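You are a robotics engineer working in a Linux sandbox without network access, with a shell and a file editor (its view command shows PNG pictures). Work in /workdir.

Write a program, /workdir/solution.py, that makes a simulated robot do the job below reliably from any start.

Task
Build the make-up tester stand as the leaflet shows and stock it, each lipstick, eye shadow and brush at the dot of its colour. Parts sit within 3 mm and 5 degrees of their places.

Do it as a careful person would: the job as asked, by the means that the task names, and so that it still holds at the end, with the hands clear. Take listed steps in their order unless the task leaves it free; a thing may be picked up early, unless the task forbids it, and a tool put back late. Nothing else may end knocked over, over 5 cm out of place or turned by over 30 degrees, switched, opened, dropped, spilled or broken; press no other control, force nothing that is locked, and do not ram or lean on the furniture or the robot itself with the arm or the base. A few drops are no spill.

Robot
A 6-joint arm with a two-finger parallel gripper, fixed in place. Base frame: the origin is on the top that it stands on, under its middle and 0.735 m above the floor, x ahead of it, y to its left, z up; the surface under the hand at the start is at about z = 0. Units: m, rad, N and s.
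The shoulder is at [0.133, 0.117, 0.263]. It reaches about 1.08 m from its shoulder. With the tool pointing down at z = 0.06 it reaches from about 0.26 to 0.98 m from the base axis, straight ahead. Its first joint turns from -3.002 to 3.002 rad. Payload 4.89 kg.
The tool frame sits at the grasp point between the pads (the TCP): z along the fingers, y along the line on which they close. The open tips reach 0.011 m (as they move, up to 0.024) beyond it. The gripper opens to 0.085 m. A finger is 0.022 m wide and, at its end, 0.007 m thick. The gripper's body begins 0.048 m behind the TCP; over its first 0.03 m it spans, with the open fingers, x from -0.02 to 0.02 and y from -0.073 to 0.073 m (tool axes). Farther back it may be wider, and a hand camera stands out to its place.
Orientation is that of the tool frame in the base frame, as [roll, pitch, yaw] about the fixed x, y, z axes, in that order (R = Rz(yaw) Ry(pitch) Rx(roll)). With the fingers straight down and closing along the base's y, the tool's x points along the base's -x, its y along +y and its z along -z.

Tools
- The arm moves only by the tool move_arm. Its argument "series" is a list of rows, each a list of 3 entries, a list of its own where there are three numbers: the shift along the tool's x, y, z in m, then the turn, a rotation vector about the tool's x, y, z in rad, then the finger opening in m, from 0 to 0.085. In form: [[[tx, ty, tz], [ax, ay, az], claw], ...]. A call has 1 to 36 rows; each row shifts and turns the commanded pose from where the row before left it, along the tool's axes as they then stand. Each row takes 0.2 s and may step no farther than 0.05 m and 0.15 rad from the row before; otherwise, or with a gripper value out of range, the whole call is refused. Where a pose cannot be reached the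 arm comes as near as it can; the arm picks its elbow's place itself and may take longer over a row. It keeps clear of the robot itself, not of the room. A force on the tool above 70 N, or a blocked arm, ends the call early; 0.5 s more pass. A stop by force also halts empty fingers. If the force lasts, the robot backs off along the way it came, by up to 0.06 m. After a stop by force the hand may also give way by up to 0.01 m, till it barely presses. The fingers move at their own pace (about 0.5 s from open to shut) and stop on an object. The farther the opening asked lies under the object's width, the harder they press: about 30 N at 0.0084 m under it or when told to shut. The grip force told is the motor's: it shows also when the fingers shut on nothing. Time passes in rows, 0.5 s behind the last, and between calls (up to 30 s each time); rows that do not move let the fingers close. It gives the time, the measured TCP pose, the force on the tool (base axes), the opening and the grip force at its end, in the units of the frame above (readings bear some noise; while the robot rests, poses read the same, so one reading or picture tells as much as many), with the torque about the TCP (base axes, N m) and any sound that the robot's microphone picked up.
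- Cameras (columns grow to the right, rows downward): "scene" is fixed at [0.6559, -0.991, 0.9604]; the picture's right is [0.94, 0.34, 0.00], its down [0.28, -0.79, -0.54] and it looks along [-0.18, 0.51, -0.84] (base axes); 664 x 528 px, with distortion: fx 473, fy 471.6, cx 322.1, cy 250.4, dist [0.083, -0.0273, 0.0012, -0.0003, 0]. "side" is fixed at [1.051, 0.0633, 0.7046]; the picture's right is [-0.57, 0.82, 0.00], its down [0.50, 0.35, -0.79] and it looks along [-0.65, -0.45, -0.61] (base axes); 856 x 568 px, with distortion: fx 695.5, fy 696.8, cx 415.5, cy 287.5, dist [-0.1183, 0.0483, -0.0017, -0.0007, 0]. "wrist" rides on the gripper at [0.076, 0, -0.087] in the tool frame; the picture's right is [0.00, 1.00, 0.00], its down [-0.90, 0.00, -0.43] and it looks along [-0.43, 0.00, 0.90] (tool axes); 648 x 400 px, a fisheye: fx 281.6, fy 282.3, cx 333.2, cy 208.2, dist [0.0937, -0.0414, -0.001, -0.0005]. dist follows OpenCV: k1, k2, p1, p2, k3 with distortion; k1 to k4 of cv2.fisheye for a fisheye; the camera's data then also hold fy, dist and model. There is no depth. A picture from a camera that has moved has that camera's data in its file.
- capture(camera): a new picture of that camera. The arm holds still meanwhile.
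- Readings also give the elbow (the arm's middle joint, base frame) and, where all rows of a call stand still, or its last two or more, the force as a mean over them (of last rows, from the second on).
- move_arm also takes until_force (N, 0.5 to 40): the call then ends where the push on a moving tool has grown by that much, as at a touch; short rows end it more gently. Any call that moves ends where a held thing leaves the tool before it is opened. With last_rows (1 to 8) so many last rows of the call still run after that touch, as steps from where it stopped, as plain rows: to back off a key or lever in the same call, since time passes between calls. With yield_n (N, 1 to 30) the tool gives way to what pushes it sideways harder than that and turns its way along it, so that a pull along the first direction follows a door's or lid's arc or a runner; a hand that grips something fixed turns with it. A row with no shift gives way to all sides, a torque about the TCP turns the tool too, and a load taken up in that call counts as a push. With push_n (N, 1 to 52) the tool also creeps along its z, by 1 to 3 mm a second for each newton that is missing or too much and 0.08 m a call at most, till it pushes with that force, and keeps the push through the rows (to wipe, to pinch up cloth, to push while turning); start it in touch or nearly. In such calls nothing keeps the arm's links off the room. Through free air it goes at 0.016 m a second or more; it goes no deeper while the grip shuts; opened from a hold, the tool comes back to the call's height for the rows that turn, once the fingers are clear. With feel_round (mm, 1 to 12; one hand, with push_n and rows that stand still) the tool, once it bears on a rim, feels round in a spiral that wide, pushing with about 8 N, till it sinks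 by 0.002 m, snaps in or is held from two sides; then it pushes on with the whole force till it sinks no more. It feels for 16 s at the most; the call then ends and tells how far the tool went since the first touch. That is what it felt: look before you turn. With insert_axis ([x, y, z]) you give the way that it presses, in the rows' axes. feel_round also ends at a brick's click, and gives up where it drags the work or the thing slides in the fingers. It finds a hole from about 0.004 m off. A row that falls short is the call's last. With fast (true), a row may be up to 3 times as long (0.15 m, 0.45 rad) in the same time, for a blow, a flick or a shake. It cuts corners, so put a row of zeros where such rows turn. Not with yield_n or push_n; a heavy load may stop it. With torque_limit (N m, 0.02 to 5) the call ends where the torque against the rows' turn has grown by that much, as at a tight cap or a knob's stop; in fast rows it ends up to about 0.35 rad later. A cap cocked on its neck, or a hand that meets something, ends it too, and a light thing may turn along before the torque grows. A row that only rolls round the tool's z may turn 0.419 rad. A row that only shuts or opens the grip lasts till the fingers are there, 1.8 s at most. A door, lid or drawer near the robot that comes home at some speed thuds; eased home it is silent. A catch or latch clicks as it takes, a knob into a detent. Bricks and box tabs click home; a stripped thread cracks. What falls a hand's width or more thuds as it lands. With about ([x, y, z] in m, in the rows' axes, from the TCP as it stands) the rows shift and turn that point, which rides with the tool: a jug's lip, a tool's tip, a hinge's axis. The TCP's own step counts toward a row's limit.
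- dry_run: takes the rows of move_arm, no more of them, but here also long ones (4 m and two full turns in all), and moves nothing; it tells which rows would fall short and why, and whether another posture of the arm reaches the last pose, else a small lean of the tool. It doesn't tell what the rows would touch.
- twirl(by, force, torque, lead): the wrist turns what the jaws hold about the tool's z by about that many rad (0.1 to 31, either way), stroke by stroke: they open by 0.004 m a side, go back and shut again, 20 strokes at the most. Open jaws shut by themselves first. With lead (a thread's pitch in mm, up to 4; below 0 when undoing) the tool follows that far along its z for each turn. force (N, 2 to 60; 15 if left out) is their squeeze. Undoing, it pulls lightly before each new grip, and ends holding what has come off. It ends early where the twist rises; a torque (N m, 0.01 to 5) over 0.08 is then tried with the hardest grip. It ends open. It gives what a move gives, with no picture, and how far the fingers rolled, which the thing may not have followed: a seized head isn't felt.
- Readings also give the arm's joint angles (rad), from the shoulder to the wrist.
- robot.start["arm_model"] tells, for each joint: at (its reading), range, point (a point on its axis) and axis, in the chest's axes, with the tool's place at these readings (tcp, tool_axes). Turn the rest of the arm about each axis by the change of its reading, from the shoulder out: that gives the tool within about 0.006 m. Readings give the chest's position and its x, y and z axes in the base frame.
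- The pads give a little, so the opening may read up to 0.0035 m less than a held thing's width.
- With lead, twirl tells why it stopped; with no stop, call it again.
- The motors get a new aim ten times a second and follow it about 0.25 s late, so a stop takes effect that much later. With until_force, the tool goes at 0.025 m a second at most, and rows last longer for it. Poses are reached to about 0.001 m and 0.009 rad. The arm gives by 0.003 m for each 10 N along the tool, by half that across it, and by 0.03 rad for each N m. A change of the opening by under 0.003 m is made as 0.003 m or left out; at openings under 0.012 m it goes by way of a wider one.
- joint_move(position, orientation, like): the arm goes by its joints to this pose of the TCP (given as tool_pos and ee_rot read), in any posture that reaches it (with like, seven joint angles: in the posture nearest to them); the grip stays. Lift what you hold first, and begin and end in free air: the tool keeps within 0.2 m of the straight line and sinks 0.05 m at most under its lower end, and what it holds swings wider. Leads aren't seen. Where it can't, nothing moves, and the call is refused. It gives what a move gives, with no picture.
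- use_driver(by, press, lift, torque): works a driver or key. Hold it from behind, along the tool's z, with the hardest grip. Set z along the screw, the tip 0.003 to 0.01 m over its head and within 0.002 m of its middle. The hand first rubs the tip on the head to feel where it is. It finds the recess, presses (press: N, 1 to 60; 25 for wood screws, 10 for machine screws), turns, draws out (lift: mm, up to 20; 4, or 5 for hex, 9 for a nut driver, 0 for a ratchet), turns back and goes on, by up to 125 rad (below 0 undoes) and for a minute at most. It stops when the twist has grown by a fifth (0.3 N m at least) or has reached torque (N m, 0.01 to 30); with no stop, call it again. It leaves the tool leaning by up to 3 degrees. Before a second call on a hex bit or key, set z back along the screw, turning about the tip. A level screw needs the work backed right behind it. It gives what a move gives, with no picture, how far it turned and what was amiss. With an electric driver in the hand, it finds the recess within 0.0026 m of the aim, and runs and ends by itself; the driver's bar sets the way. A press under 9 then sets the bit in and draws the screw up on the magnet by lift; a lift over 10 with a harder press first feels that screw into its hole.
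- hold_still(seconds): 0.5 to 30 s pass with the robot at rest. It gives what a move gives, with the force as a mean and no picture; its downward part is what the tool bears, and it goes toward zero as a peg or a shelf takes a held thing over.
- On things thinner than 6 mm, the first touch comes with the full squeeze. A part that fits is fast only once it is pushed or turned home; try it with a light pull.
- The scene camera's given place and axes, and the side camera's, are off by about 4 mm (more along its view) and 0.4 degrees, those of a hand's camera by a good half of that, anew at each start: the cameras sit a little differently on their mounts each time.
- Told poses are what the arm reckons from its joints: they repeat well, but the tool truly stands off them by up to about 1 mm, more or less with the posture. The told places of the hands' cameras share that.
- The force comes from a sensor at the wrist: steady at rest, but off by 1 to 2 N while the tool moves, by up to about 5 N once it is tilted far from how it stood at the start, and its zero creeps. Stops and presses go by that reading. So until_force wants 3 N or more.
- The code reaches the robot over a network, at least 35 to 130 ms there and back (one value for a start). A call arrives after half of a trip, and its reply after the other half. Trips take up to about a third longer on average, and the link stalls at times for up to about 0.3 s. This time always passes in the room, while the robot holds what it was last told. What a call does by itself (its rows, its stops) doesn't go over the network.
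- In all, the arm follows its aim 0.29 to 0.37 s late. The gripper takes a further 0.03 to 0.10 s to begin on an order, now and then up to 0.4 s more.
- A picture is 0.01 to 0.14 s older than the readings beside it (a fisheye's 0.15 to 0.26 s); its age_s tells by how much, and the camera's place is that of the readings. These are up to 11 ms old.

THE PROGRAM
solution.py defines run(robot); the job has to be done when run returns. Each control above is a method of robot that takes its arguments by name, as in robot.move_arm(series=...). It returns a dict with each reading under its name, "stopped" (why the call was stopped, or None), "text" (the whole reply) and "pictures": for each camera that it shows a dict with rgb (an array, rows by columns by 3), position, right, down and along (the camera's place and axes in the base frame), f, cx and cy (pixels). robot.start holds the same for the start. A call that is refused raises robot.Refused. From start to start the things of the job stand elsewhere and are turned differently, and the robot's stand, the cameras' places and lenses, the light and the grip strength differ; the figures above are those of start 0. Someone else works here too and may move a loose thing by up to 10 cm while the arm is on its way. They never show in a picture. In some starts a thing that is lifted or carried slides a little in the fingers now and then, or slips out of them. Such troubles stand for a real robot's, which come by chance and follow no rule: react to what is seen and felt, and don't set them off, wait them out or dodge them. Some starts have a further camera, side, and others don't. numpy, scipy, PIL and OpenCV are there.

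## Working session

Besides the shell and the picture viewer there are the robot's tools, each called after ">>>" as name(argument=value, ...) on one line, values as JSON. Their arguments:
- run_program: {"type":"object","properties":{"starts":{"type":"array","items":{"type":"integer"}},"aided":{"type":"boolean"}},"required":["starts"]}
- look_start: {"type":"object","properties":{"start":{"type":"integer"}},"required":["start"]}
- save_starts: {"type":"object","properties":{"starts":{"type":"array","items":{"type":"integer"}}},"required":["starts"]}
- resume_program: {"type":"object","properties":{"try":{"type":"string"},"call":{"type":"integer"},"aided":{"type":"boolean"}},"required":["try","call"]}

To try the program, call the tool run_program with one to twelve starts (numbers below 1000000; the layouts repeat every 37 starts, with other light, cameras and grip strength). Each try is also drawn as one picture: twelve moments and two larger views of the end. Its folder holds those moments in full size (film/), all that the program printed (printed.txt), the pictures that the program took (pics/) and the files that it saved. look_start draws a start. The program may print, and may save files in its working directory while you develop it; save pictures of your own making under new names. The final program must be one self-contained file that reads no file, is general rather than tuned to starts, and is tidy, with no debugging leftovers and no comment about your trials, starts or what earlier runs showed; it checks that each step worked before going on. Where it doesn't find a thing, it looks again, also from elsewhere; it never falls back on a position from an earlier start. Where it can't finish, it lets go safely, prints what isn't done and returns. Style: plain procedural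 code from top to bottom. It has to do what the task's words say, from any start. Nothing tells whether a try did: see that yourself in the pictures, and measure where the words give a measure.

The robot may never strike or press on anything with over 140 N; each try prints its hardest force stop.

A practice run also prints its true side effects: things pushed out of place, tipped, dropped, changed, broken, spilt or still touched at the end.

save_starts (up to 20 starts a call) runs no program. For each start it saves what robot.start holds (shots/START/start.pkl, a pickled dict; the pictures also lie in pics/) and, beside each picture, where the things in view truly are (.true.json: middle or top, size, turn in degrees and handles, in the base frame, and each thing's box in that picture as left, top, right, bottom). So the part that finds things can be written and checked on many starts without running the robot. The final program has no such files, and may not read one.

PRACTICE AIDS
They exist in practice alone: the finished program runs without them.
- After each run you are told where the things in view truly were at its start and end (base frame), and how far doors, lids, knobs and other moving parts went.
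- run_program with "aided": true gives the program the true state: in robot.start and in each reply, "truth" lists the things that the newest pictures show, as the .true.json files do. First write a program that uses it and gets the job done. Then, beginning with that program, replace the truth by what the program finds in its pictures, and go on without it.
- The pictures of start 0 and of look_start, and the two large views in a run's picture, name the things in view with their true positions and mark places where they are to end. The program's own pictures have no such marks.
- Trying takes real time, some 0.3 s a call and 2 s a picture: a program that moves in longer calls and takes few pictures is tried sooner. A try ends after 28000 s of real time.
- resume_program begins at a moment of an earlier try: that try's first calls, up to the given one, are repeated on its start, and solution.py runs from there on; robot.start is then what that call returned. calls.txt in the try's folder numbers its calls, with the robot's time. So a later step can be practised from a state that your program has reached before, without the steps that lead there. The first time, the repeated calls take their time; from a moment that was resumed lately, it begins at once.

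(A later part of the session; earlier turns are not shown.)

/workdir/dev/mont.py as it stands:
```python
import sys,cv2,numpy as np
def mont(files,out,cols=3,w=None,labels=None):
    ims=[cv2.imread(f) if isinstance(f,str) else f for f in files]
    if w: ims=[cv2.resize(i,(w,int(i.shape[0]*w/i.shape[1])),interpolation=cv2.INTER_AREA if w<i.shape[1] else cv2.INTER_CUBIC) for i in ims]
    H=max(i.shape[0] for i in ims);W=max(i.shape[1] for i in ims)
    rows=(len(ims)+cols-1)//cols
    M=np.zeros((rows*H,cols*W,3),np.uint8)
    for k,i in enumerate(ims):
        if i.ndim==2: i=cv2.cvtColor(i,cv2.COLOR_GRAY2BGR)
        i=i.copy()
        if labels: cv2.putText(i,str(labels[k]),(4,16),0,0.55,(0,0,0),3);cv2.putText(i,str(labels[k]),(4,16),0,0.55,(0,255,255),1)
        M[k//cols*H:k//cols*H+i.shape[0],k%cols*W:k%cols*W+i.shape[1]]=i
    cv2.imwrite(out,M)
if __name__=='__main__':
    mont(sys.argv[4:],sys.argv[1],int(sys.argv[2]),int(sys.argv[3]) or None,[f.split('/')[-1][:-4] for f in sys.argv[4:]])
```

>>> run_program(starts=[560,133,135,126])

```text
start 560: the program ran to its end; ended at 1193 s after 471 calls; force stops 0; side effects: none; picture: runs/042_start560/film.png
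truly, at the start (base frame, m): tester stand base middle [0.49, -0.393, 0.012], turned 97.0 degrees; lipstick riser middle [0.139, -0.451, 0.018], turned -5.0 degrees; beige lipstick middle [0.779, -0.32, 0.04], turned 146.0 degrees; pink lipstick middle [0.707, -0.268, 0.04], turned 26.0 degrees; orange lipstick middle [0.83, -0.34, 0.04], turned 0.0 degrees; red lipstick middle [0.705, -0.226, 0.036], turned -156.0 degrees; purple lipstick middle [0.681, -0.307, 0.04], turned -95.0 degrees; brown lipstick middle [0.815, -0.268, 0.04], turned 3.0 degrees; blue eye shadow middle [0.82, -0.476, 0.013], turned -35.0 degrees; teal eye shadow middle [0.68, -0.405, 0.013], turned 0.0 degrees; green eye shadow middle [0.866, -0.397, 0.013], turned 148.0 degrees; yellow eye shadow middle [0.72, -0.463, 0.013], turned 0.0 degrees; grey eye shadow middle [0.76, -0.405, 0.013], turned 0.0 degrees; bronzer brush middle [0.206, -0.334, 0.071], turned -5.0 degrees; blush brush middle [0.255, -0.339, 0.067], turned -5.0 degrees; eye brush middle [0.156, -0.329, 0.062], turned -5.0 degrees
truly, at the end (base frame, m): tester stand base middle [0.49, -0.393, 0.012], turned 97.0 degrees; lipstick riser middle [0.484, -0.416, 0.031], turned 97.0 degrees; beige lipstick middle [0.494, -0.498, 0.066], turned 63.0 degrees; pink lipstick middle [0.49, -0.466, 0.066], turned 63.0 degrees; orange lipstick middle [0.487, -0.432, 0.066], turned 38.0 degrees; red lipstick middle [0.483, -0.4, 0.066], turned -104.0 degrees; purple lipstick middle [0.478, -0.367, 0.066], turned -42.0 degrees; brown lipstick middle [0.474, -0.335, 0.066], turned 85.0 degrees; blue eye shadow middle [0.558, -0.487, 0.026], turned 133.0 degrees; teal eye shadow middle [0.551, -0.437, 0.026], turned -53.0 degrees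; green eye shadow middle [0.545, -0.387, 0.026], turned 47.0 degrees; yellow eye shadow middle [0.539, -0.336, 0.026], turned 18.0 degrees; grey eye shadow middle [0.533, -0.285, 0.026], turned -24.0 degrees; bronzer brush middle [0.206, -0.334, 0.071], turned -5.0 degrees; blush brush middle [0.255, -0.339, 0.067], turned -5.0 degrees; eye brush middle [0.156, -0.329, 0.062], turned -5.0 degrees
blue eye shadow False None True True 56
teal eye shadow True 0 True True 53
The green eye shadow was not picked up: the fingers did not get it clear.
green eye shadow False None True True 90
yellow eye shadow True 0 True True 55
grey eye shadow True -1 True True 109

start 133: the program ran to its end; ended at 1176 s after 462 calls; force stops 0; side effects: none; picture: runs/042_start133/film.png
truly, at the start (base frame, m): tester stand base middle [0.407, -0.456, 0.012], turned -172.0 degrees; lipstick riser middle [0.468, -0.783, 0.018], turned 76.0 degrees; beige lipstick middle [0.363, -0.159, 0.04], turned -20.0 degrees; pink lipstick middle [0.261, -0.121, 0.04], turned 103.0 degrees; orange lipstick middle [0.345, -0.098, 0.04], turned 169.0 degrees; red lipstick middle [0.229, -0.282, 0.036], turned -100.0 degrees; purple lipstick middle [0.363, -0.212, 0.04], turned -87.0 degrees; brown lipstick middle [0.264, -0.044, 0.04], turned 42.0 degrees; blue eye shadow middle [0.471, -0.107, 0.013], turned 88.0 degrees; teal eye shadow middle [0.41, -0.226, 0.013], turned 88.0 degrees; green eye shadow middle [0.405, -0.051, 0.013], turned 61.0 degrees; yellow eye shadow middle [0.469, -0.187, 0.013], turned 88.0 degrees; grey eye shadow middle [0.421, -0.136, 0.013], turned 176.0 degrees; bronzer brush middle [0.362, -0.699, 0.071], turned 76.0 degrees; blush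 brush middle [0.374, -0.651, 0.067], turned 76.0 degrees; eye brush middle [0.35, -0.748, 0.062], turned 76.0 degrees
truly, at the end (base frame, m): tester stand base middle [0.407, -0.456, 0.012], turned -172.0 degrees; lipstick riser middle [0.43, -0.461, 0.031], turned 8.0 degrees; beige lipstick middle [0.511, -0.45, 0.066], turned -147.0 degrees; pink lipstick middle [0.478, -0.455, 0.066], turned -23.0 degrees; orange lipstick middle [0.446, -0.459, 0.066], turned 177.0 degrees; red lipstick middle [0.413, -0.464, 0.066], turned -78.0 degrees; purple lipstick middle [0.381, -0.468, 0.066], turned -64.0 degrees; brown lipstick middle [0.348, -0.472, 0.066], turned 65.0 degrees; blue eye shadow middle [0.5, -0.387, 0.026], turned -33.0 degrees; teal eye shadow middle [0.45, -0.394, 0.026], turned 117.0 degrees; green eye shadow middle [0.399, -0.401, 0.026], turned -157.0 degrees; yellow eye shadow middle [0.349, -0.408, 0.026], turned 131.0 degrees; grey eye shadow middle [0.298, -0.416, 0.026], turned -101.0 degrees; bronzer brush middle [0.362, -0.699, 0.071], turned 76.0 degrees; blush brush middle [0.374, -0.651, 0.067], turned 76.0 degrees; eye brush middle [0.35, -0.748, 0.062], turned 76.0 degrees
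blue eye shadow True -1 True True 108
teal eye shadow True 0 True True 53
The green eye shadow slipped out of the fingers.
green eye shadow False None True True 161
yellow eye shadow True 0 True True 58
grey eye shadow False None True True 51

start 135: the program ran to its end; ended at 1396 s after 528 calls; force stops 0; side effects: none; picture: runs/042_start135/film.png
truly, at the start (base frame, m): tester stand base middle [0.537, -0.03, 0.012], turned 136.0 degrees; lipstick riser middle [0.345, -0.316, 0.018], turned 43.0 degrees; beige lipstick middle [0.698, 0.19, 0.04], turned 3.0 degrees; pink lipstick middle [0.605, 0.281, 0.036], turned 91.0 degrees; orange lipstick middle [0.756, 0.256, 0.04], turned 106.0 degrees; red lipstick middle [0.573, 0.207, 0.04], turned -130.0 degrees; purple lipstick middle [0.616, 0.151, 0.04], turned 48.0 degrees; brown lipstick middle [0.579, 0.392, 0.036], turned -119.0 degrees; blue eye shadow middle [0.817, 0.157, 0.013], turned 127.0 degrees; teal eye shadow middle [0.693, 0.092, 0.013], turned 139.0 degrees; green eye shadow middle [0.81, 0.237, 0.013], turned 45.0 degrees; yellow eye shadow middle [0.793, 0.104, 0.013], turned -46.0 degrees; grey eye shadow middle [0.753, 0.181, 0.013], turned 45.0 degrees; bronzer brush middle [0.301, -0.188, 0.071], turned 43.0 degrees; blush brush middle [0.338, -0.154, 0.067], turned 43.0 degrees; eye brush middle [0.264, -0.222, 0.062], turned 43.0 degrees
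truly, at the end (base frame, m): tester stand base middle [0.537, -0.03, 0.012], turned 136.0 degrees; lipstick riser middle [0.548, -0.051, 0.031], turned -44.0 degrees; beige lipstick middle [0.607, -0.107, 0.066], turned -100.0 degrees; pink lipstick middle [0.583, -0.085, 0.066], turned 47.0 degrees; orange lipstick middle [0.56, -0.062, 0.066], turned 62.0 degrees; red lipstick middle [0.536, -0.04, 0.066], turned -173.0 degrees; purple lipstick middle [0.512, -0.016, 0.066], turned 4.0 degrees; brown lipstick middle [0.488, 0.006, 0.066], turned -163.0 degrees; blue eye shadow middle [0.649, -0.06, 0.026], turned -78.0 degrees; teal eye shadow middle [0.613, -0.025, 0.026], turned 123.0 degrees; green eye shadow middle [0.575, 0.01, 0.026], turned -100.0 degrees; yellow eye shadow middle [0.539, 0.046, 0.026], turned 176.0 degrees; grey eye shadow middle [0.502, 0.082, 0.026], turned 129.0 degrees; bronzer brush middle [0.301, -0.188, 0.071], turned 43.0 degrees; blush brush middle [0.338, -0.154, 0.067], turned 43.0 degrees; eye brush middle [0.264, -0.222, 0.062], turned 43.0 degrees
blue eye shadow True -1 True True 121
teal eye shadow True 0 True True 65
green eye shadow True -1 True True 120
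yellow eye shadow True 0 True True 54
grey eye shadow True -1 True True 97

start 126: the program crashed; ended at 911 s after 361 calls; force stops 0; side effects: none; picture: runs/042_start126/film.png
truly, at the start (base frame, m): tester stand base middle [0.441, -0.396, 0.012], turned 81.0 degrees; lipstick riser middle [0.169, -0.422, 0.018], turned 0.0 degrees; beige lipstick middle [0.775, -0.357, 0.04], turned 165.0 degrees; pink lipstick middle [0.699, -0.225, 0.036], turned 139.0 degrees; orange lipstick middle [0.798, -0.31, 0.04], turned -72.0 degrees; red lipstick middle [0.66, -0.261, 0.04], turned 51.0 degrees; purple lipstick middle [0.671, -0.339, 0.04], turned -145.0 degrees; brown lipstick middle [0.884, -0.227, 0.036], turned 39.0 degrees; blue eye shadow middle [0.8, -0.463, 0.013], turned 0.0 degrees; teal eye shadow middle [0.639, -0.394, 0.013], turned 25.0 degrees; green eye shadow middle [0.856, -0.426, 0.013], turned 143.0 degrees; yellow eye shadow middle [0.738, -0.462, 0.013], turned 12.0 degrees; grey eye shadow middle [0.76, -0.405, 0.013], turned 0.0 degrees; bronzer brush middle [0.225, -0.318, 0.071], turned -1.0 degrees; blush brush middle [0.275, -0.319, 0.067], turned -1.0 degrees; eye brush middle [0.175, -0.318, 0.062], turned -1.0 degrees
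truly, at the end (base frame, m): tester stand base middle [0.441, -0.396, 0.012], turned 81.0 degrees; lipstick riser middle [0.43, -0.417, 0.031], turned 82.0 degrees; beige lipstick middle [0.418, -0.498, 0.066], turned 67.0 degrees; pink lipstick middle [0.423, -0.465, 0.066], turned 44.0 degrees; orange lipstick middle [0.427, -0.434, 0.066], turned -4.0 degrees; red lipstick middle [0.432, -0.4, 0.066], turned 102.0 degrees; purple lipstick middle [0.437, -0.368, 0.066], turned -93.0 degrees; brown lipstick middle [0.441, -0.335, 0.066], turned 120.0 degrees; blue eye shadow middle [0.482, -0.505, 0.026], turned 153.0 degrees; teal eye shadow middle [0.489, -0.455, 0.026], turned 48.0 degrees; green eye shadow middle [0.497, -0.404, 0.026], turned 136.0 degrees; yellow eye shadow middle [0.504, -0.354, 0.026], turned -2.0 degrees; grey eye shadow middle [0.73, -0.459, 0.013], turned -44.0 degrees; bronzer brush middle [0.225, -0.318, 0.071], turned -1.0 degrees; blush brush middle [0.275, -0.319, 0.067], turned -1.0 degrees; eye brush middle [0.175, -0.318, 0.062], turned -1.0 degrees
The blue eye shadow slipped out of the fingers.
blue eye shadow False None True True 78
teal eye shadow True 0 True True 52
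green eye shadow False None True True 47
yellow eye shadow True 0 True True 53
The grey eye shadow slipped out of the fingers.
Traceback (most recent call last):
  File "solution.py", line 2212, in run
    if ok and k % 2 == 0: ok = turn_to(job, g, g.rests[1])
                               ~~~~~~~^^^^^^^^^^^^^^^^^^^^
  File "solution.py", line 2197, in turn_to
    plan = come_near(job, g); ok = plan is not None and take(job, g, plan)
  File "solution.py", line 1643, in come_near
    plan, expected = choose_plan(job, part), middle_of(part)
                     ~~~~~~~~~~~^^^^^^^^^^^
  File "solution.py", line 2191, in forced
    m = middle_of(part); r = shifted(rest, -middle_of(part, rest) * (1, 1, 0))
  File "solution.py", line 1120, in middle_of
    return carried(thing.pose if pose is None else pose, thing.points.mean(0))
  File "solution.py", line 53, in carried
    return np.asarray(points) @ pose[:3, :3].T + pose[:3, 3]
                                ~~~~^^^^^^^^
TypeError: 'NoneType' object is not subscriptable
```

```bash
cd /workdir && python3 dev/final.py && cp solution.py /tmp/solution_043.py && rm -rf /tmp/src_043 && cp -r src /tmp/src_043 && grep -n "print(\|open(\|import \|truth\|pickle" solution.py && grep -n "#" solution.py | head -60
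```

```text
unused ['run'] 2118 lines
10:from itertools import groupby, islice, permutations, product
11:from types import SimpleNamespace
13:import cv2
14:import numpy as np
15:from scipy.ndimage import maximum_filter1d
16:from scipy.optimize import least_squares, linear_sum_assignment
17:from scipy.spatial.transform import Rotation
1700:    print(f"The {part.name} was not picked up:", stop or "the fingers did not get it clear.")
1854:    print(f"The {part.name} slipped out of the fingers.")
2113:            print("Stopped:", trouble)
2116:    print("Not done: " + ", ".join(left) if left else "The stand is built and stocked.")
2118:        print("Felt to be home, but not seen there: " + ", ".join(unseen))
23:# ------------------------------------------------------------------ geometry
86:# ------------------------------------------------------------------ blocks
87:# A block is [middle, nine numbers of its axes, half sizes, radius of the edges along its z].
187:# ------------------------------------------------------------------ shapes
188:# An edge point is [place, direction, normal of one face, normal of the other face].
234:# The base, seen from its front: x to the right, y to the back.
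327:# The leaflet's frame lies in its sheet: x along the lower edge, z up the sheet, y to its back.
341:# ------------------------------------------------------------------ the things of the job
447:# ------------------------------------------------------------------ pictures
537:# ------------------------------------------------------------------ fitting a shape to the edges in pictures
597:    # On the evened scale an edge seems shifted towards its dark side, so its place is taken on a steeper scale.
665:# ------------------------------------------------------------------ the arm
771:# ------------------------------------------------------------------ finding things by their colours
942:# ------------------------------------------------------------------ keeping clear
987:# ------------------------------------------------------------------ ways through the room
1118:# ------------------------------------------------------------------ knowing where things are
1450:# ------------------------------------------------------------------ choosing a grip
1456:# For each kind, in millimetres and best first: the pairs of faces (their turn, and the width between them),
1457:# the places of the pads along x and along z, and how far the thing is drawn out of and led into a seat.
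1458:# The header is taken off its middle, so that the hand camera sees its end.
1568:# ------------------------------------------------------------------ taking a part
1708:# ------------------------------------------------------------------ setting a part in its place
1710:# Where to try again, in millimetres: along the pads, where the hold is least certain, and across them.
1870:# ------------------------------------------------------------------ checking a step
1952:# ------------------------------------------------------------------ the leaflet
2037:# ------------------------------------------------------------------ the job
```

>>> run_program(starts=[137,138,139,140,141,142,143,144,145,146,147,148])

```text
start 137: the program ran to its end; ended at 947 s after 439 calls; force stops 0; side effects: none; picture: runs/043_start137/film.png
truly, at the start (base frame, m): tester stand base middle [0.425, -0.432, 0.012], turned 179.0 degrees; lipstick riser middle [0.466, -0.752, 0.018], turned -92.0 degrees; beige lipstick middle [0.336, -0.157, 0.04], turned -79.0 degrees; pink lipstick middle [0.285, -0.14, 0.04], turned 90.0 degrees; orange lipstick middle [0.346, -0.09, 0.04], turned 101.0 degrees; red lipstick middle [0.225, -0.209, 0.036], turned -89.0 degrees; purple lipstick middle [0.311, -0.236, 0.04], turned 124.0 degrees; brown lipstick middle [0.225, -0.092, 0.036], turned 47.0 degrees; blue eye shadow middle [0.484, -0.12, 0.013], turned 81.0 degrees; teal eye shadow middle [0.405, -0.22, 0.013], turned 90.0 degrees; green eye shadow middle [0.402, -0.017, 0.013], turned 53.0 degrees; yellow eye shadow middle [0.467, -0.2, 0.013], turned 177.0 degrees; grey eye shadow middle [0.405, -0.14, 0.013], turned 90.0 degrees; bronzer brush middle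 [0.325, -0.701, 0.071], turned 93.0 degrees; blush brush middle [0.323, -0.651, 0.067], turned 93.0 degrees; eye brush middle [0.328, -0.751, 0.062], turned 93.0 degrees
truly, at the end (base frame, m): tester stand base middle [0.425, -0.432, 0.012], turned 179.0 degrees; lipstick riser middle [0.447, -0.44, 0.031], turned 179.0 degrees; beige lipstick middle [0.53, -0.441, 0.066], turned -110.0 degrees; pink lipstick middle [0.496, -0.441, 0.066], turned -46.0 degrees; orange lipstick middle [0.463, -0.44, 0.066], turned 100.0 degrees; red lipstick middle [0.431, -0.44, 0.066], turned -59.0 degrees; purple lipstick middle [0.398, -0.44, 0.066], turned 140.0 degrees; brown lipstick middle [0.364, -0.44, 0.066], turned 77.0 degrees; blue eye shadow middle [0.528, -0.377, 0.026], turned -10.0 degrees; teal eye shadow middle [0.477, -0.376, 0.026], turned 44.0 degrees; green eye shadow middle [0.426, -0.375, 0.026], turned 172.0 degrees; yellow eye shadow middle [0.375, -0.375, 0.026], turned -153.0 degrees; grey eye shadow middle [0.324, -0.374, 0.026], turned 55.0 degrees; bronzer brush middle [0.315, -0.492, 0.072], turned 107.0 degrees; blush brush middle [0.315, -0.457, 0.068], turned -58.0 degrees; eye brush middle [0.315, -0.421, 0.063], turned 33.0 degrees
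The stand is built and stocked.

start 138: the program ran to its end; ended at 978 s after 443 calls; force stops 0; side effects: none; picture: runs/043_start138/film.png
truly, at the start (base frame, m): tester stand base middle [0.644, 0.034, 0.012], turned -34.0 degrees; lipstick riser middle [0.433, -0.219, 0.018], turned 55.0 degrees; beige lipstick middle [0.778, 0.297, 0.04], turned 45.0 degrees; pink lipstick middle [0.679, 0.357, 0.036], turned 19.0 degrees; orange lipstick middle [0.794, 0.338, 0.04], turned -178.0 degrees; red lipstick middle [0.689, 0.287, 0.04], turned 45.0 degrees; purple lipstick middle [0.702, 0.22, 0.04], turned -150.0 degrees; brown lipstick middle [0.794, 0.41, 0.04], turned -75.0 degrees; blue eye shadow middle [0.893, 0.239, 0.013], turned 45.0 degrees; teal eye shadow middle [0.767, 0.195, 0.013], turned 45.0 degrees; green eye shadow middle [0.874, 0.36, 0.013], turned 131.0 degrees; yellow eye shadow middle [0.836, 0.182, 0.013], turned 45.0 degrees; grey eye shadow middle [0.798, 0.252, 0.013], turned -73.0 degrees; bronzer brush middle [0.364, -0.104, 0.071], turned 55.0 degrees; blush brush middle [0.393, -0.063, 0.067], turned 55.0 degrees; eye brush middle [0.336, -0.145, 0.062], turned 55.0 degrees
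truly, at the end (base frame, m): tester stand base middle [0.644, 0.034, 0.012], turned -34.0 degrees; lipstick riser middle [0.631, 0.053, 0.031], turned 146.0 degrees; beige lipstick middle [0.562, 0.099, 0.066], turned -63.0 degrees; pink lipstick middle [0.591, 0.08, 0.066], turned 75.0 degrees; orange lipstick middle [0.618, 0.062, 0.066], turned 117.0 degrees; red lipstick middle [0.645, 0.044, 0.066], turned 101.0 degrees; purple lipstick middle [0.673, 0.025, 0.066], turned 177.0 degrees; brown lipstick middle [0.7, 0.008, 0.066], turned -109.0 degrees; blue eye shadow middle [0.529, 0.044, 0.026], turned 56.0 degrees; teal eye shadow middle [0.571, 0.015, 0.026], turned -34.0 degrees; green eye shadow middle [0.614, -0.012, 0.026], turned -173.0 degrees; yellow eye shadow middle [0.656, -0.041, 0.026], turned 146.0 degrees; grey eye shadow middle [0.698, -0.069, 0.026], turned -107.0 degrees; bronzer brush middle [0.771, 0.025, 0.072], turned 51.0 degrees; blush brush middle [0.75, -0.005, 0.068], turned -84.0 degrees; eye brush middle [0.73, -0.035, 0.063], turned -69.0 degrees
The stand is built and stocked.

start 139: the program ran to its end; ended at 1230 s after 596 calls; force stops 0; side effects: none; picture: runs/043_start139/film.png
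truly, at the start (base frame, m): tester stand base middle [0.521, -0.053, 0.012], turned 155.0 degrees; lipstick riser middle [0.338, -0.332, 0.018], turned 39.0 degrees; beige lipstick middle [0.678, 0.192, 0.04], turned 7.0 degrees; pink lipstick middle [0.666, 0.297, 0.04], turned 134.0 degrees; orange lipstick middle [0.725, 0.272, 0.04], turned 50.0 degrees; red lipstick middle [0.619, 0.216, 0.04], turned 45.0 degrees; purple lipstick middle [0.67, 0.143, 0.04], turned -9.0 degrees; brown lipstick middle [0.756, 0.332, 0.04], turned 10.0 degrees; blue eye shadow middle [0.822, 0.168, 0.013], turned 45.0 degrees; teal eye shadow middle [0.704, 0.091, 0.013], turned -168.0 degrees; green eye shadow middle [0.81, 0.237, 0.013], turned 45.0 degrees; yellow eye shadow middle [0.766, 0.111, 0.013], turned 45.0 degrees; grey eye shadow middle [0.754, 0.199, 0.013], turned 65.0 degrees; bronzer brush middle [0.304, -0.202, 0.071], turned 39.0 degrees; blush brush middle [0.343, -0.171, 0.067], turned 39.0 degrees; eye brush middle [0.265, -0.233, 0.062], turned 39.0 degrees
truly, at the end (base frame, m): tester stand base middle [0.521, -0.053, 0.012], turned 155.0 degrees; lipstick riser middle [0.538, -0.071, 0.031], turned -25.0 degrees; beige lipstick middle [0.612, -0.107, 0.066], turned -80.0 degrees; pink lipstick middle [0.583, -0.092, 0.066], turned -177.0 degrees; orange lipstick middle [0.553, -0.078, 0.066], turned 9.0 degrees; red lipstick middle [0.523, -0.064, 0.066], turned 20.0 degrees; purple lipstick middle [0.493, -0.049, 0.066], turned -35.0 degrees; brown lipstick middle [0.463, -0.035, 0.066], turned -15.0 degrees; blue eye shadow middle [0.638, -0.047, 0.026], turned -100.0 degrees; teal eye shadow middle [0.592, -0.025, 0.026], turned -88.0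 degrees; green eye shadow middle [0.546, -0.003, 0.026], turned -71.0 degrees; yellow eye shadow middle [0.499, 0.019, 0.026], turned 125.0 degrees; grey eye shadow middle [0.453, 0.04, 0.026], turned 4.0 degrees; bronzer brush middle [0.395, -0.062, 0.072], turned -76.0 degrees; blush brush middle [0.411, -0.029, 0.068], turned 168.0 degrees; eye brush middle [0.427, 0.003, 0.063], turned 180.0 degrees
The stand is built and stocked.

start 140: the program ran to its end; ended at 1018 s after 474 calls; force stops 0; side effects: none; picture: runs/043_start140/film.png
truly, at the start (base frame, m): tester stand base middle [0.591, 0.048, 0.012], turned -39.0 degrees; lipstick riser middle [0.451, -0.227, 0.018], turned 36.0 degrees; beige lipstick middle [0.774, 0.254, 0.04], turned 156.0 degrees; pink lipstick middle [0.714, 0.339, 0.04], turned 157.0 degrees; orange lipstick middle [0.827, 0.346, 0.04], turned 45.0 degrees; red lipstick middle [0.63, 0.259, 0.04], turned -27.0 degrees; purple lipstick middle [0.675, 0.216, 0.04], turned -43.0 degrees; brown lipstick middle [0.788, 0.385, 0.04], turned 45.0 degrees; blue eye shadow middle [0.893, 0.238, 0.013], turned 45.0 degrees; teal eye shadow middle [0.765, 0.171, 0.013], turned -53.0 degrees; green eye shadow middle [0.88, 0.308, 0.013], turned 45.0 degrees; yellow eye shadow middle [0.837, 0.182, 0.013], turned 45.0 degrees; grey eye shadow middle [0.834, 0.263, 0.013], turned 159.0 degrees; bronzer brush middle [0.423, -0.095, 0.071], turned 36.0 degrees; blush brush middle [0.464, -0.065, 0.067], turned 36.0 degrees; eye brush middle [0.383, -0.124, 0.062], turned 36.0 degrees
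truly, at the end (base frame, m): tester stand base middle [0.591, 0.048, 0.012], turned -39.0 degrees; lipstick riser middle [0.579, 0.068, 0.031], turned 142.0 degrees; beige lipstick middle [0.514, 0.119, 0.066], turned 72.0 degrees; pink lipstick middle [0.54, 0.099, 0.066], turned 119.0 degrees; orange lipstick middle [0.566, 0.078, 0.066], turned 7.0 degrees; red lipstick middle [0.592, 0.058, 0.066], turned -66.0 degrees; purple lipstick middle [0.617, 0.038, 0.066], turned -81.0 degrees; brown lipstick middle [0.644, 0.017, 0.066], turned 6.0 degrees; blue eye shadow middle [0.476, 0.068, 0.026], turned 52.0 degrees; teal eye shadow middle [0.515, 0.036, 0.026], turned -136.0 degrees; green eye shadow middle [0.556, 0.004, 0.026], turned 96.0 degrees; yellow eye shadow middle [0.596, -0.028, 0.026], turned 141.0 degrees; grey eye shadow middle [0.635, -0.059, 0.026], turned 121.0 degrees; bronzer brush middle [0.715, 0.027, 0.072], turned 43.0 degrees; blush brush middle [0.693, -0.001, 0.068], turned -133.0 degrees; eye brush middle [0.67, -0.029, 0.063], turned -2.0 degrees
The stand is built and stocked.

start 141: the program ran to its end; ended at 1046 s after 479 calls; force stops 0; side effects: none; picture: runs/043_start141/film.png
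truly, at the start (base frame, m): tester stand base middle [0.551, -0.047, 0.012], turned 123.0 degrees; lipstick riser middle [0.356, -0.3, 0.018], turned 51.0 degrees; beige lipstick middle [0.678, 0.188, 0.04], turned -128.0 degrees; pink lipstick middle [0.673, 0.284, 0.04], turned -23.0 degrees; orange lipstick middle [0.748, 0.28, 0.04], turned 49.0 degrees; red lipstick middle [0.591, 0.231, 0.04], turned -102.0 degrees; purple lipstick middle [0.619, 0.136, 0.04], turned 4.0 degrees; brown lipstick middle [0.723, 0.314, 0.04], turned 168.0 degrees; blue eye shadow middle [0.821, 0.177, 0.013], turned 49.0 degrees; teal eye shadow middle [0.722, 0.128, 0.013], turned -32.0 degrees; green eye shadow middle [0.804, 0.245, 0.013], turned 49.0 degrees; yellow eye shadow middle [0.785, 0.11, 0.013], turned 100.0 degrees; grey eye shadow middle [0.748, 0.208, 0.013], turned 75.0 degrees; bronzer brush middle [0.295, -0.18, 0.071], turned 51.0 degrees; blush brush middle [0.326, -0.141, 0.067], turned 51.0 degrees; eye brush middle [0.263, -0.22, 0.062], turned 51.0 degrees
truly, at the end (base frame, m): tester stand base middle [0.551, -0.047, 0.012], turned 123.0 degrees; lipstick riser middle [0.556, -0.07, 0.031], turned 123.0 degrees; beige lipstick middle [0.6, -0.14, 0.066], turned 146.0 degrees; pink lipstick middle [0.582, -0.112, 0.066], turned -79.0 degrees; orange lipstick middle [0.565, -0.085, 0.066], turned 83.0 degrees; red lipstick middle [0.546, -0.057, 0.066], turned -159.0 degrees; purple lipstick middle [0.529, -0.029, 0.066], turned -53.0 degrees; brown lipstick middle [0.511, -0.001, 0.066], turned 111.0 degrees; blue eye shadow middle [0.653, -0.102, 0.026], turned -97.0 degrees; teal eye shadow middle [0.626, -0.06, 0.026], turned 16.0 degrees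; green eye shadow middle [0.598, -0.017, 0.026], turned 23.0 degrees; yellow eye shadow middle [0.57, 0.026, 0.026], turned 148.0 degrees; grey eye shadow middle [0.541, 0.069, 0.026], turned 124.0 degrees; bronzer brush middle [0.439, 0.01, 0.072], turned 160.0 degrees; blush brush middle [0.468, 0.03, 0.068], turned -141.0 degrees; eye brush middle [0.499, 0.05, 0.063], turned 113.0 degrees
The riser slipped out of the fingers.
The blush brush slipped out of the fingers.
The stand is built and stocked.

start 142: the program ran to its end; ended at 898 s after 440 calls; force stops 0; side effects: none; picture: runs/043_start142/film.png
truly, at the start (base frame, m): tester stand base middle [0.344, -0.442, 0.012], turned 87.0 degrees; lipstick riser middle [0.524, -0.622, 0.014], turned -75.0 degrees; beige lipstick middle [0.363, -0.125, 0.04], turned 78.0 degrees; pink lipstick middle [0.285, -0.14, 0.04], turned 90.0 degrees; orange lipstick middle [0.34, -0.07, 0.04], turned 90.0 degrees; red lipstick middle [0.275, -0.189, 0.04], turned -156.0 degrees; purple lipstick middle [0.341, -0.158, 0.04], turned 5.0 degrees; brown lipstick middle [0.26, -0.081, 0.04], turned -170.0 degrees; blue eye shadow middle [0.463, -0.1, 0.013], turned 90.0 degrees; teal eye shadow middle [0.41, -0.257, 0.013], turned -175.0 degrees; green eye shadow middle [0.405, -0.06, 0.013], turned 90.0 degrees; yellow eye shadow middle [0.463, -0.18, 0.013], turned 90.0 degrees; grey eye shadow middle [0.405, -0.14, 0.013], turned 90.0 degrees; bronzer brush middle [0.329, -0.704, 0.071], turned 87.0 degrees; blush brush middle [0.331, -0.655, 0.067], turned 87.0 degrees; eye brush middle [0.326, -0.754, 0.062], turned 87.0 degrees
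truly, at the end (base frame, m): tester stand base middle [0.344, -0.442, 0.012], turned 87.0 degrees; lipstick riser middle [0.334, -0.464, 0.031], turned -93.0 degrees; beige lipstick middle [0.329, -0.547, 0.066], turned 0.0 degrees; pink lipstick middle [0.331, -0.514, 0.066], turned 148.0 degrees; orange lipstick middle [0.333, -0.481, 0.066], turned 162.0 degrees; red lipstick middle [0.335, -0.447, 0.066], turned 171.0 degrees; purple lipstick middle [0.337, -0.415, 0.066], turned -88.0 degrees; brown lipstick middle [0.339, -0.382, 0.066], turned -69.0 degrees; blue eye shadow middle [0.395, -0.547, 0.026], turned 12.0 degrees; teal eye shadow middle [0.397, -0.496, 0.026], turned 2.0 degrees; green eye shadow middle [0.4, -0.445, 0.026], turned 117.0 degrees; yellow eye shadow middle [0.403, -0.394, 0.026], turned 132.0 degrees; grey eye shadow middle [0.405, -0.343, 0.026], turned 147.0 degrees; bronzer brush middle [0.287, -0.329, 0.072], turned 114.0 degrees; blush brush middle [0.324, -0.331, 0.068], turned 85.0 degrees; eye brush middle [0.36, -0.333, 0.063], turned 54.0 degrees
The teal eye shadow slipped out of the fingers.
The stand is built and stocked.

start 143: the program ran to its end; ended at 857 s after 416 calls; force stops 0; side effects: none; picture: runs/043_start143/film.png
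truly, at the start (base frame, m): tester stand base middle [0.374, -0.426, 0.012], turned -168.0 degrees; lipstick riser middle [0.459, -0.727, 0.018], turned -90.0 degrees; beige lipstick middle [0.357, -0.153, 0.04], turned 141.0 degrees; pink lipstick middle [0.259, -0.131, 0.04], turned -110.0 degrees; orange lipstick middle [0.34, -0.07, 0.04], turned 90.0 degrees; red lipstick middle [0.254, -0.209, 0.04], turned 169.0 degrees; purple lipstick middle [0.327, -0.257, 0.04], turned 15.0 degrees; brown lipstick middle [0.285, -0.07, 0.04], turned 90.0 degrees; blue eye shadow middle [0.463, -0.1, 0.013], turned 90.0 degrees; teal eye shadow middle [0.392, -0.205, 0.013], turned -113.0 degrees; green eye shadow middle [0.4, -0.017, 0.013], turned 146.0 degrees; yellow eye shadow middle [0.463, -0.18, 0.013], turned 90.0 degrees; grey eye shadow middle [0.405, -0.14, 0.013], turned 90.0 degrees; bronzer brush middle [0.32, -0.715, 0.071], turned 91.0 degrees; blush brush middle [0.319, -0.665, 0.067], turned 91.0 degrees; eye brush middle [0.321, -0.765, 0.062], turned 91.0 degrees
truly, at the end (base frame, m): tester stand base middle [0.374, -0.426, 0.012], turned -168.0 degrees; lipstick riser middle [0.397, -0.429, 0.031], turned -168.0 degrees; beige lipstick middle [0.478, -0.412, 0.066], turned 168.0 degrees; pink lipstick middle [0.446, -0.419, 0.066], turned 142.0 degrees; orange lipstick middle [0.413, -0.426, 0.066], turned -48.0 degrees; red lipstick middle [0.381, -0.433, 0.066], turned 61.0 degrees; purple lipstick middle [0.348, -0.44, 0.066], turned 42.0 degrees; brown lipstick middle [0.317, -0.446, 0.066], turned 117.0 degrees; blue eye shadow middle [0.462, -0.35, 0.026], turned 147.0 degrees; teal eye shadow middle [0.413, -0.361, 0.026], turned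 -178.0 degrees; green eye shadow middle [0.363, -0.371, 0.026], turned -172.0 degrees; yellow eye shadow middle [0.313, -0.382, 0.026], turned 26.0 degrees; grey eye shadow middle [0.264, -0.392, 0.026], turned 87.0 degrees; bronzer brush middle [0.28, -0.509, 0.072], turned -17.0 degrees; blush brush middle [0.272, -0.473, 0.068], turned -77.0 degrees; eye brush middle [0.265, -0.438, 0.063], turned 133.0 degrees
The stand is built and stocked.

start 144: the program ran to its end; ended at 1042 s after 486 calls; force stops 0; side effects: none; picture: runs/043_start144/film.png
truly, at the start (base frame, m): tester stand base middle [0.499, -0.001, 0.012], turned 40.0 degrees; lipstick riser middle [0.36, -0.31, 0.018], turned 43.0 degrees; beige lipstick middle [0.694, 0.202, 0.04], turned 167.0 degrees; pink lipstick middle [0.629, 0.261, 0.04], turned 150.0 degrees; orange lipstick middle [0.757, 0.276, 0.04], turned 45.0 degrees; red lipstick middle [0.556, 0.232, 0.036], turned -101.0 degrees; purple lipstick middle [0.608, 0.167, 0.04], turned -88.0 degrees; brown lipstick middle [0.686, 0.296, 0.04], turned -155.0 degrees; blue eye shadow middle [0.81, 0.161, 0.013], turned -66.0 degrees; teal eye shadow middle [0.697, 0.124, 0.013], turned 45.0 degrees; green eye shadow middle [0.816, 0.283, 0.013], turned 55.0 degrees; yellow eye shadow middle [0.766, 0.111, 0.013], turned 45.0 degrees; grey eye shadow middle [0.753, 0.18, 0.013], turned 45.0 degrees; bronzer brush middle [0.316, -0.183, 0.071], turned 43.0 degrees; blush brush middle [0.352, -0.148, 0.067], turned 43.0 degrees; eye brush middle [0.279, -0.217, 0.062], turned 43.0 degrees
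truly, at the end (base frame, m): tester stand base middle [0.499, -0.001, 0.012], turned 40.0 degrees; lipstick riser middle [0.477, -0.009, 0.031], turned 40.0 degrees; beige lipstick middle [0.414, -0.063, 0.066], turned -153.0 degrees; pink lipstick middle [0.44, -0.04, 0.066], turned -170.0 degrees; orange lipstick middle [0.465, -0.02, 0.066], turned 76.0 degrees; red lipstick middle [0.49, 0.001, 0.066], turned -61.0 degrees; purple lipstick middle [0.515, 0.023, 0.066], turned -46.0 degrees; brown lipstick middle [0.541, 0.045, 0.066], turned 6.0 degrees; blue eye shadow middle [0.457, -0.109, 0.026], turned -56.0 degrees; teal eye shadow middle [0.496, -0.077, 0.026], turned 40.0 degrees; green eye shadow middle [0.535, -0.044, 0.026], turned 5.0 degrees; yellow eye shadow middle [0.573, -0.011, 0.026], turned 40.0 degrees; grey eye shadow middle [0.612, 0.022, 0.026], turned 66.0 degrees; bronzer brush middle [0.543, 0.118, 0.072], turned 134.0 degrees; blush brush middle [0.566, 0.09, 0.068], turned 69.0 degrees; eye brush middle [0.59, 0.062, 0.063], turned 84.0 degrees
The brown lipstick slipped out of the fingers.
The grey eye shadow slipped out of the fingers.
The stand is built and stocked.

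start 145: the program ran to its end; ended at 1026 s after 470 calls; force stops 0; side effects: none; picture: runs/043_start145/film.png
truly, at the start (base frame, m): tester stand base middle [0.496, 0.001, 0.012], turned 38.0 degrees; lipstick riser middle [0.324, -0.34, 0.018], turned 43.0 degrees; beige lipstick middle [0.714, 0.219, 0.04], turned -53.0 degrees; pink lipstick middle [0.668, 0.295, 0.04], turned -18.0 degrees; orange lipstick middle [0.751, 0.279, 0.04], turned 45.0 degrees; red lipstick middle [0.578, 0.206, 0.04], turned 108.0 degrees; purple lipstick middle [0.65, 0.229, 0.04], turned 9.0 degrees; brown lipstick middle [0.724, 0.332, 0.04], turned -117.0 degrees; blue eye shadow middle [0.829, 0.177, 0.013], turned -22.0 degrees; teal eye shadow middle [0.67, 0.109, 0.013], turned -69.0 degrees; green eye shadow middle [0.841, 0.259, 0.013], turned 161.0 degrees; yellow eye shadow middle [0.76, 0.114, 0.013], turned 45.0 degrees; grey eye shadow middle [0.747, 0.183, 0.013], turned 45.0 degrees; bronzer brush middle [0.279, -0.212, 0.071], turned 43.0 degrees; blush brush middle [0.315, -0.178, 0.067], turned 43.0 degrees; eye brush middle [0.243, -0.247, 0.062], turned 43.0 degrees
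truly, at the end (base frame, m): tester stand base middle [0.496, 0.001, 0.012], turned 38.0 degrees; lipstick riser middle [0.474, -0.007, 0.031], turned 38.0 degrees; beige lipstick middle [0.409, -0.059, 0.066], turned -134.0 degrees; pink lipstick middle [0.435, -0.037, 0.066], turned 5.0 degrees; orange lipstick middle [0.461, -0.018, 0.066], turned 8.0 degrees; red lipstick middle [0.487, 0.003, 0.066], turned 146.0 degrees; purple lipstick middle [0.513, 0.023, 0.066], turned 48.0 degrees; brown lipstick middle [0.538, 0.044, 0.066], turned -79.0 degrees; blue eye shadow middle [0.45, -0.107, 0.026], turned 61.0 degrees; teal eye shadow middle [0.49, -0.075, 0.026], turned -120.0 degrees; green eye shadow middle [0.531, -0.043, 0.026], turned -114.0 degrees; yellow eye shadow middle [0.57, -0.011, 0.026], turned 38.0 degrees; grey eye shadow middle [0.61, 0.02, 0.026], turned 83.0 degrees; bronzer brush middle [0.544, 0.118, 0.072], turned 156.0 degrees; blush brush middle [0.567, 0.089, 0.068], turned 96.0 degrees; eye brush middle [0.588, 0.061, 0.063], turned 81.0 degrees
The stand is built and stocked.

start 146: the program ran to its end; ended at 851 s after 428 calls; force stops 0; side effects: none; picture: runs/043_start146/film.png
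truly, at the start (base frame, m): tester stand base middle [0.387, -0.468, 0.012], turned 18.0 degrees; lipstick riser middle [0.472, -0.803, 0.018], turned -89.0 degrees; beige lipstick middle [0.322, -0.182, 0.04], turned 63.0 degrees; pink lipstick middle [0.272, -0.153, 0.04], turned 91.0 degrees; orange lipstick middle [0.326, -0.082, 0.04], turned 91.0 degrees; red lipstick middle [0.263, -0.207, 0.04], turned -12.0 degrees; purple lipstick middle [0.319, -0.261, 0.04], turned 27.0 degrees; brown lipstick middle [0.261, -0.05, 0.04], turned -13.0 degrees; blue eye shadow middle [0.47, -0.112, 0.013], turned -17.0 degrees; teal eye shadow middle [0.427, -0.268, 0.013], turned -53.0 degrees; green eye shadow middle [0.419, -0.044, 0.013], turned -150.0 degrees; yellow eye shadow middle [0.452, -0.204, 0.013], turned -122.0 degrees; grey eye shadow middle [0.372, -0.152, 0.013], turned 2.0 degrees; bronzer brush middle [0.33, -0.746, 0.071], turned 94.0 degrees; blush brush middle [0.326, -0.696, 0.067], turned 94.0 degrees; eye brush middle [0.333, -0.796, 0.062], turned 94.0 degrees
truly, at the end (base frame, m): tester stand base middle [0.387, -0.468, 0.012], turned 18.0 degrees; lipstick riser middle [0.364, -0.467, 0.031], turned 18.0 degrees; beige lipstick middle [0.285, -0.493, 0.066], turned 82.0 degrees; pink lipstick middle [0.317, -0.482, 0.066], turned 169.0 degrees; orange lipstick middle [0.349, -0.472, 0.066], turned 124.0 degrees; red lipstick middle [0.38, -0.462, 0.066], turned 37.0 degrees; purple lipstick middle [0.411, -0.452, 0.066], turned 46.0 degrees; brown lipstick middle [0.443, -0.441, 0.066], turned 21.0 degrees; blue eye shadow middle [0.309, -0.553, 0.026], turned -131.0 degrees; teal eye shadow middle [0.357, -0.537, 0.026], turned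 -80.0 degrees; green eye shadow middle [0.406, -0.521, 0.026], turned 169.0 degrees; yellow eye shadow middle [0.453, -0.505, 0.026], turned -133.0 degrees; grey eye shadow middle [0.502, -0.489, 0.026], turned 1.0 degrees; bronzer brush middle [0.473, -0.375, 0.072], turned 157.0 degrees; blush brush middle [0.484, -0.409, 0.068], turned 97.0 degrees; eye brush middle [0.496, -0.443, 0.063], turned -174.0 degrees
The stand is built and stocked.

start 147: the program ran to its end; ended at 960 s after 451 calls; force stops 0; side effects: none; picture: runs/043_start147/film.png
truly, at the start (base frame, m): tester stand base middle [0.55, -0.053, 0.012], turned 38.0 degrees; lipstick riser middle [0.35, -0.309, 0.018], turned 51.0 degrees; beige lipstick middle [0.707, 0.226, 0.04], turned 45.0 degrees; pink lipstick middle [0.682, 0.284, 0.04], turned 14.0 degrees; orange lipstick middle [0.757, 0.249, 0.04], turned -28.0 degrees; red lipstick middle [0.582, 0.221, 0.04], turned -31.0 degrees; purple lipstick middle [0.676, 0.209, 0.04], turned -71.0 degrees; brown lipstick middle [0.751, 0.366, 0.04], turned -3.0 degrees; blue eye shadow middle [0.849, 0.169, 0.013], turned -49.0 degrees; teal eye shadow middle [0.664, 0.111, 0.013], turned 139.0 degrees; green eye shadow middle [0.832, 0.267, 0.013], turned 145.0 degrees; yellow eye shadow middle [0.766, 0.111, 0.013], turned 45.0 degrees; grey eye shadow middle [0.753, 0.18, 0.013], turned 45.0 degrees; bronzer brush middle [0.289, -0.189, 0.071], turned 51.0 degrees; blush brush middle [0.32, -0.15, 0.067], turned 51.0 degrees; eye brush middle [0.257, -0.227, 0.062], turned 51.0 degrees
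truly, at the end (base frame, m): tester stand base middle [0.55, -0.053, 0.012], turned 38.0 degrees; lipstick riser middle [0.527, -0.059, 0.031], turned 38.0 degrees; beige lipstick middle [0.462, -0.11, 0.066], turned 23.0 degrees; pink lipstick middle [0.488, -0.089, 0.066], turned 52.0 degrees; orange lipstick middle [0.514, -0.069, 0.066], turned 10.0 degrees; red lipstick middle [0.54, -0.049, 0.066], turned -38.0 degrees; purple lipstick middle [0.566, -0.028, 0.066], turned -33.0 degrees; brown lipstick middle [0.592, -0.008, 0.066], turned 34.0 degrees; blue eye shadow middle [0.504, -0.16, 0.026], turned 34.0 degrees; teal eye shadow middle [0.544, -0.128, 0.026], turned 88.0 degrees; green eye shadow middle [0.584, -0.097, 0.026], turned 93.0 degrees; yellow eye shadow middle [0.624, -0.065, 0.026], turned 38.0 degrees; grey eye shadow middle [0.664, -0.034, 0.026], turned 83.0 degrees; bronzer brush middle [0.598, 0.065, 0.072], turned 156.0 degrees; blush brush middle [0.62, 0.036, 0.068], turned 44.0 degrees; eye brush middle [0.643, 0.007, 0.063], turned 29.0 degrees
The stand is built and stocked.

start 148: the program ran to its end; ended at 932 s after 441 calls; force stops 0; side effects: none; picture: runs/043_start148/film.png
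truly, at the start (base frame, m): tester stand base middle [0.409, -0.456, 0.012], turned 91.0 degrees; lipstick riser middle [0.499, -0.805, 0.018], turned -94.0 degrees; beige lipstick middle [0.312, -0.178, 0.04], turned -92.0 degrees; pink lipstick middle [0.228, -0.14, 0.036], turned -15.0 degrees; orange lipstick middle [0.34, -0.07, 0.04], turned 90.0 degrees; red lipstick middle [0.285, -0.21, 0.04], turned 90.0 degrees; purple lipstick middle [0.332, -0.241, 0.04], turned 142.0 degrees; brown lipstick middle [0.229, -0.057, 0.036], turned 133.0 degrees; blue eye shadow middle [0.486, -0.104, 0.013], turned -42.0 degrees; teal eye shadow middle [0.429, -0.26, 0.013], turned -175.0 degrees; green eye shadow middle [0.412, -0.065, 0.013], turned 143.0 degrees; yellow eye shadow middle [0.463, -0.18, 0.013], turned 90.0 degrees; grey eye shadow middle [0.405, -0.14, 0.013], turned 90.0 degrees; bronzer brush middle [0.356, -0.747, 0.071], turned 88.0 degrees; blush brush middle [0.358, -0.697, 0.067], turned 88.0 degrees; eye brush middle [0.354, -0.797, 0.062], turned 88.0 degrees
truly, at the end (base frame, m): tester stand base middle [0.409, -0.456, 0.012], turned 91.0 degrees; lipstick riser middle [0.402, -0.478, 0.031], turned 91.0 degrees; beige lipstick middle [0.403, -0.561, 0.066], turned -165.0 degrees; pink lipstick middle [0.403, -0.528, 0.066], turned 106.0 degrees; orange lipstick middle [0.402, -0.495, 0.066], turned -179.0 degrees; red lipstick middle [0.401, -0.462, 0.066], turned 2.0 degrees; purple lipstick middle [0.401, -0.429, 0.066], turned 53.0 degrees; brown lipstick middle [0.4, -0.396, 0.066], turned -121.0 degrees; blue eye shadow middle [0.466, -0.557, 0.026], turned -161.0 degrees; teal eye shadow middle [0.465, -0.506, 0.026],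 turned -129.0 degrees; green eye shadow middle [0.465, -0.455, 0.026], turned 145.0 degrees; yellow eye shadow middle [0.464, -0.404, 0.026], turned 136.0 degrees; grey eye shadow middle [0.463, -0.353, 0.026], turned 151.0 degrees; bronzer brush middle [0.345, -0.347, 0.072], turned 180.0 degrees; blush brush middle [0.381, -0.346, 0.068], turned 89.0 degrees; eye brush middle [0.417, -0.345, 0.063], turned 29.0 degrees
The blue eye shadow was not picked up: stopped in row 2: the force on the tool changed by as much as was asked; the commanded pose now lies on the row's line, as far along as the tool got
The stand is built and stocked.
```

```bash
cd /workdir && ls runs/043_start137 runs/043_start137/film && ls runs/043_start137/pics | head; ls dev; cat dev/fin.py | head -60; python3 -c "
from PIL import Image
import glob
for f in sorted(glob.glob('runs/043_start137/film/*'))+['runs/043_start137/film.png']: print(f,Image.open(f).size)"
```

```text
runs/043_start137:
calls.txt
film
film.png
pics
printed.txt
solution.py

runs/043_start137/film:
00_0s.png
01_20s.png
02_83s.png
03_119s.png
04_173s.png
05_220s.png
06_320s.png
07_404s.png
08_532s.png
09_664s.png
10_876s.png
11_947s.png
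000_scene.json
000_scene.png
000_side.json
000_side.png
000_wrist.json
000_wrist.png
001_scene.json
001_scene.png
002_side.json
002_side.png
_lib.py
ba.py
ba0.pkl
bars.py
bias.py
br.py
build.sh
cam.py
cb.py
cf.py
col.py
data.py
dbg.py
dims.py
dims2.py
edit.py
ev.sh
ex1.py
ex2.py
ex3.py
ex4.py
ex5.py
ex6.py
exp1.py
exp2.py
exp3.py
exp4.py
exp5.py
exp6.py
exp7.py
exp8.py
exp_common.py
fake.py
fall.py
fin.py
final.py
foot.py
hdr.py
hh.py
hooks.py
hv.py
leaf.pkl
leaf.py
lf.py
lib0.py
ls.py
mont.py
n.sh
np.py
plate.py
post.py
ps.py
py.py
sg.py
sh2.py
show.py
st.py
t1.py
t10.py
t11.py
t12.py
t13.py
t14.py
t15.py
t16.py
t2.py
t3.py
t4.py
t5.py
t6.py
t7.py
t8.py
t9.py
tr.py
w2.py
why.py
x0.pkl
# montage of the last inspection pictures of runs; prints worst seat readings
import sys,glob,pickle,re,numpy as np,cv2
sys.path.insert(0,'/workdir/dev')
from mont import mont
from dbg import picture,lib
L=lib(); ims=[];lab=[]
for r in sorted(sum((glob.glob('/workdir/runs/'+a+'*') for a in sys.argv[1:]),[])):
    P=sorted(glob.glob(r+'/pics/*_wrist.png'))[1:]
    N=open(r+'/notes.txt').read().split('===== inspection')
    D=pickle.load(open(r+'/log.pkl','rb')); t0=float(N[-2].split()[-1]) if len(N)>1 else 0
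    ii=[i for i,e in enumerate(D['log']) if e['t']>t0+.1][:3]
    for i in ii[:1]+ii[2:]:
        v=L['make_view'](picture(P[i])); c=L['project'](v,L['carried'](D['poses']['base'],np.array([0,0.02,.07])))
        im=cv2.copyMakeBorder(cv2.imread(P[i]),200,200,200,200,0); x,y=np.int32(c)+200
        ims.append(im[y-135:y+135,x-160:x+160]); lab.append(r.split('/')[-1])
    last={}
    for l in open(r+'/notes.txt'):
        m=re.search(r'sits\? ([a-z ]+) \[(.*?)\] (\S+) (\S+) (\S+) (\S+)',l)
        if m: last[m[1]]=(np.abs(eval('['+m[2]+']')).max(),float(m[3]),float(m[5]))
    print(r.split('/')[-1],len(last),[(k,round(float(a),1),round(b,1),round(c,2)) for k,(a,b,c) in last.items() if a>1.5 or b>1.8 or c<.45])
mont(ims,'/workdir/v/a.png',4,480,lab)
runs/043_start137/film/00_0s.png (640, 400)
runs/043_start137/film/01_20s.png (640, 400)
runs/043_start137/film/02_83s.png (640, 400)
runs/043_start137/film/03_119s.png (640, 400)
runs/043_start137/film/04_173s.png (640, 400)
runs/043_start137/film/05_220s.png (640, 400)
runs/043_start137/film/06_320s.png (640, 400)
runs/043_start137/film/07_404s.png (640, 400)
runs/043_start137/film/08_532s.png (640, 400)
runs/043_start137/film/09_664s.png (640, 400)
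runs/043_start137/film/10_876s.png (640, 400)
runs/043_start137/film/11_947s.png (640, 400)
runs/043_start137/film.png (1280, 1000)
```

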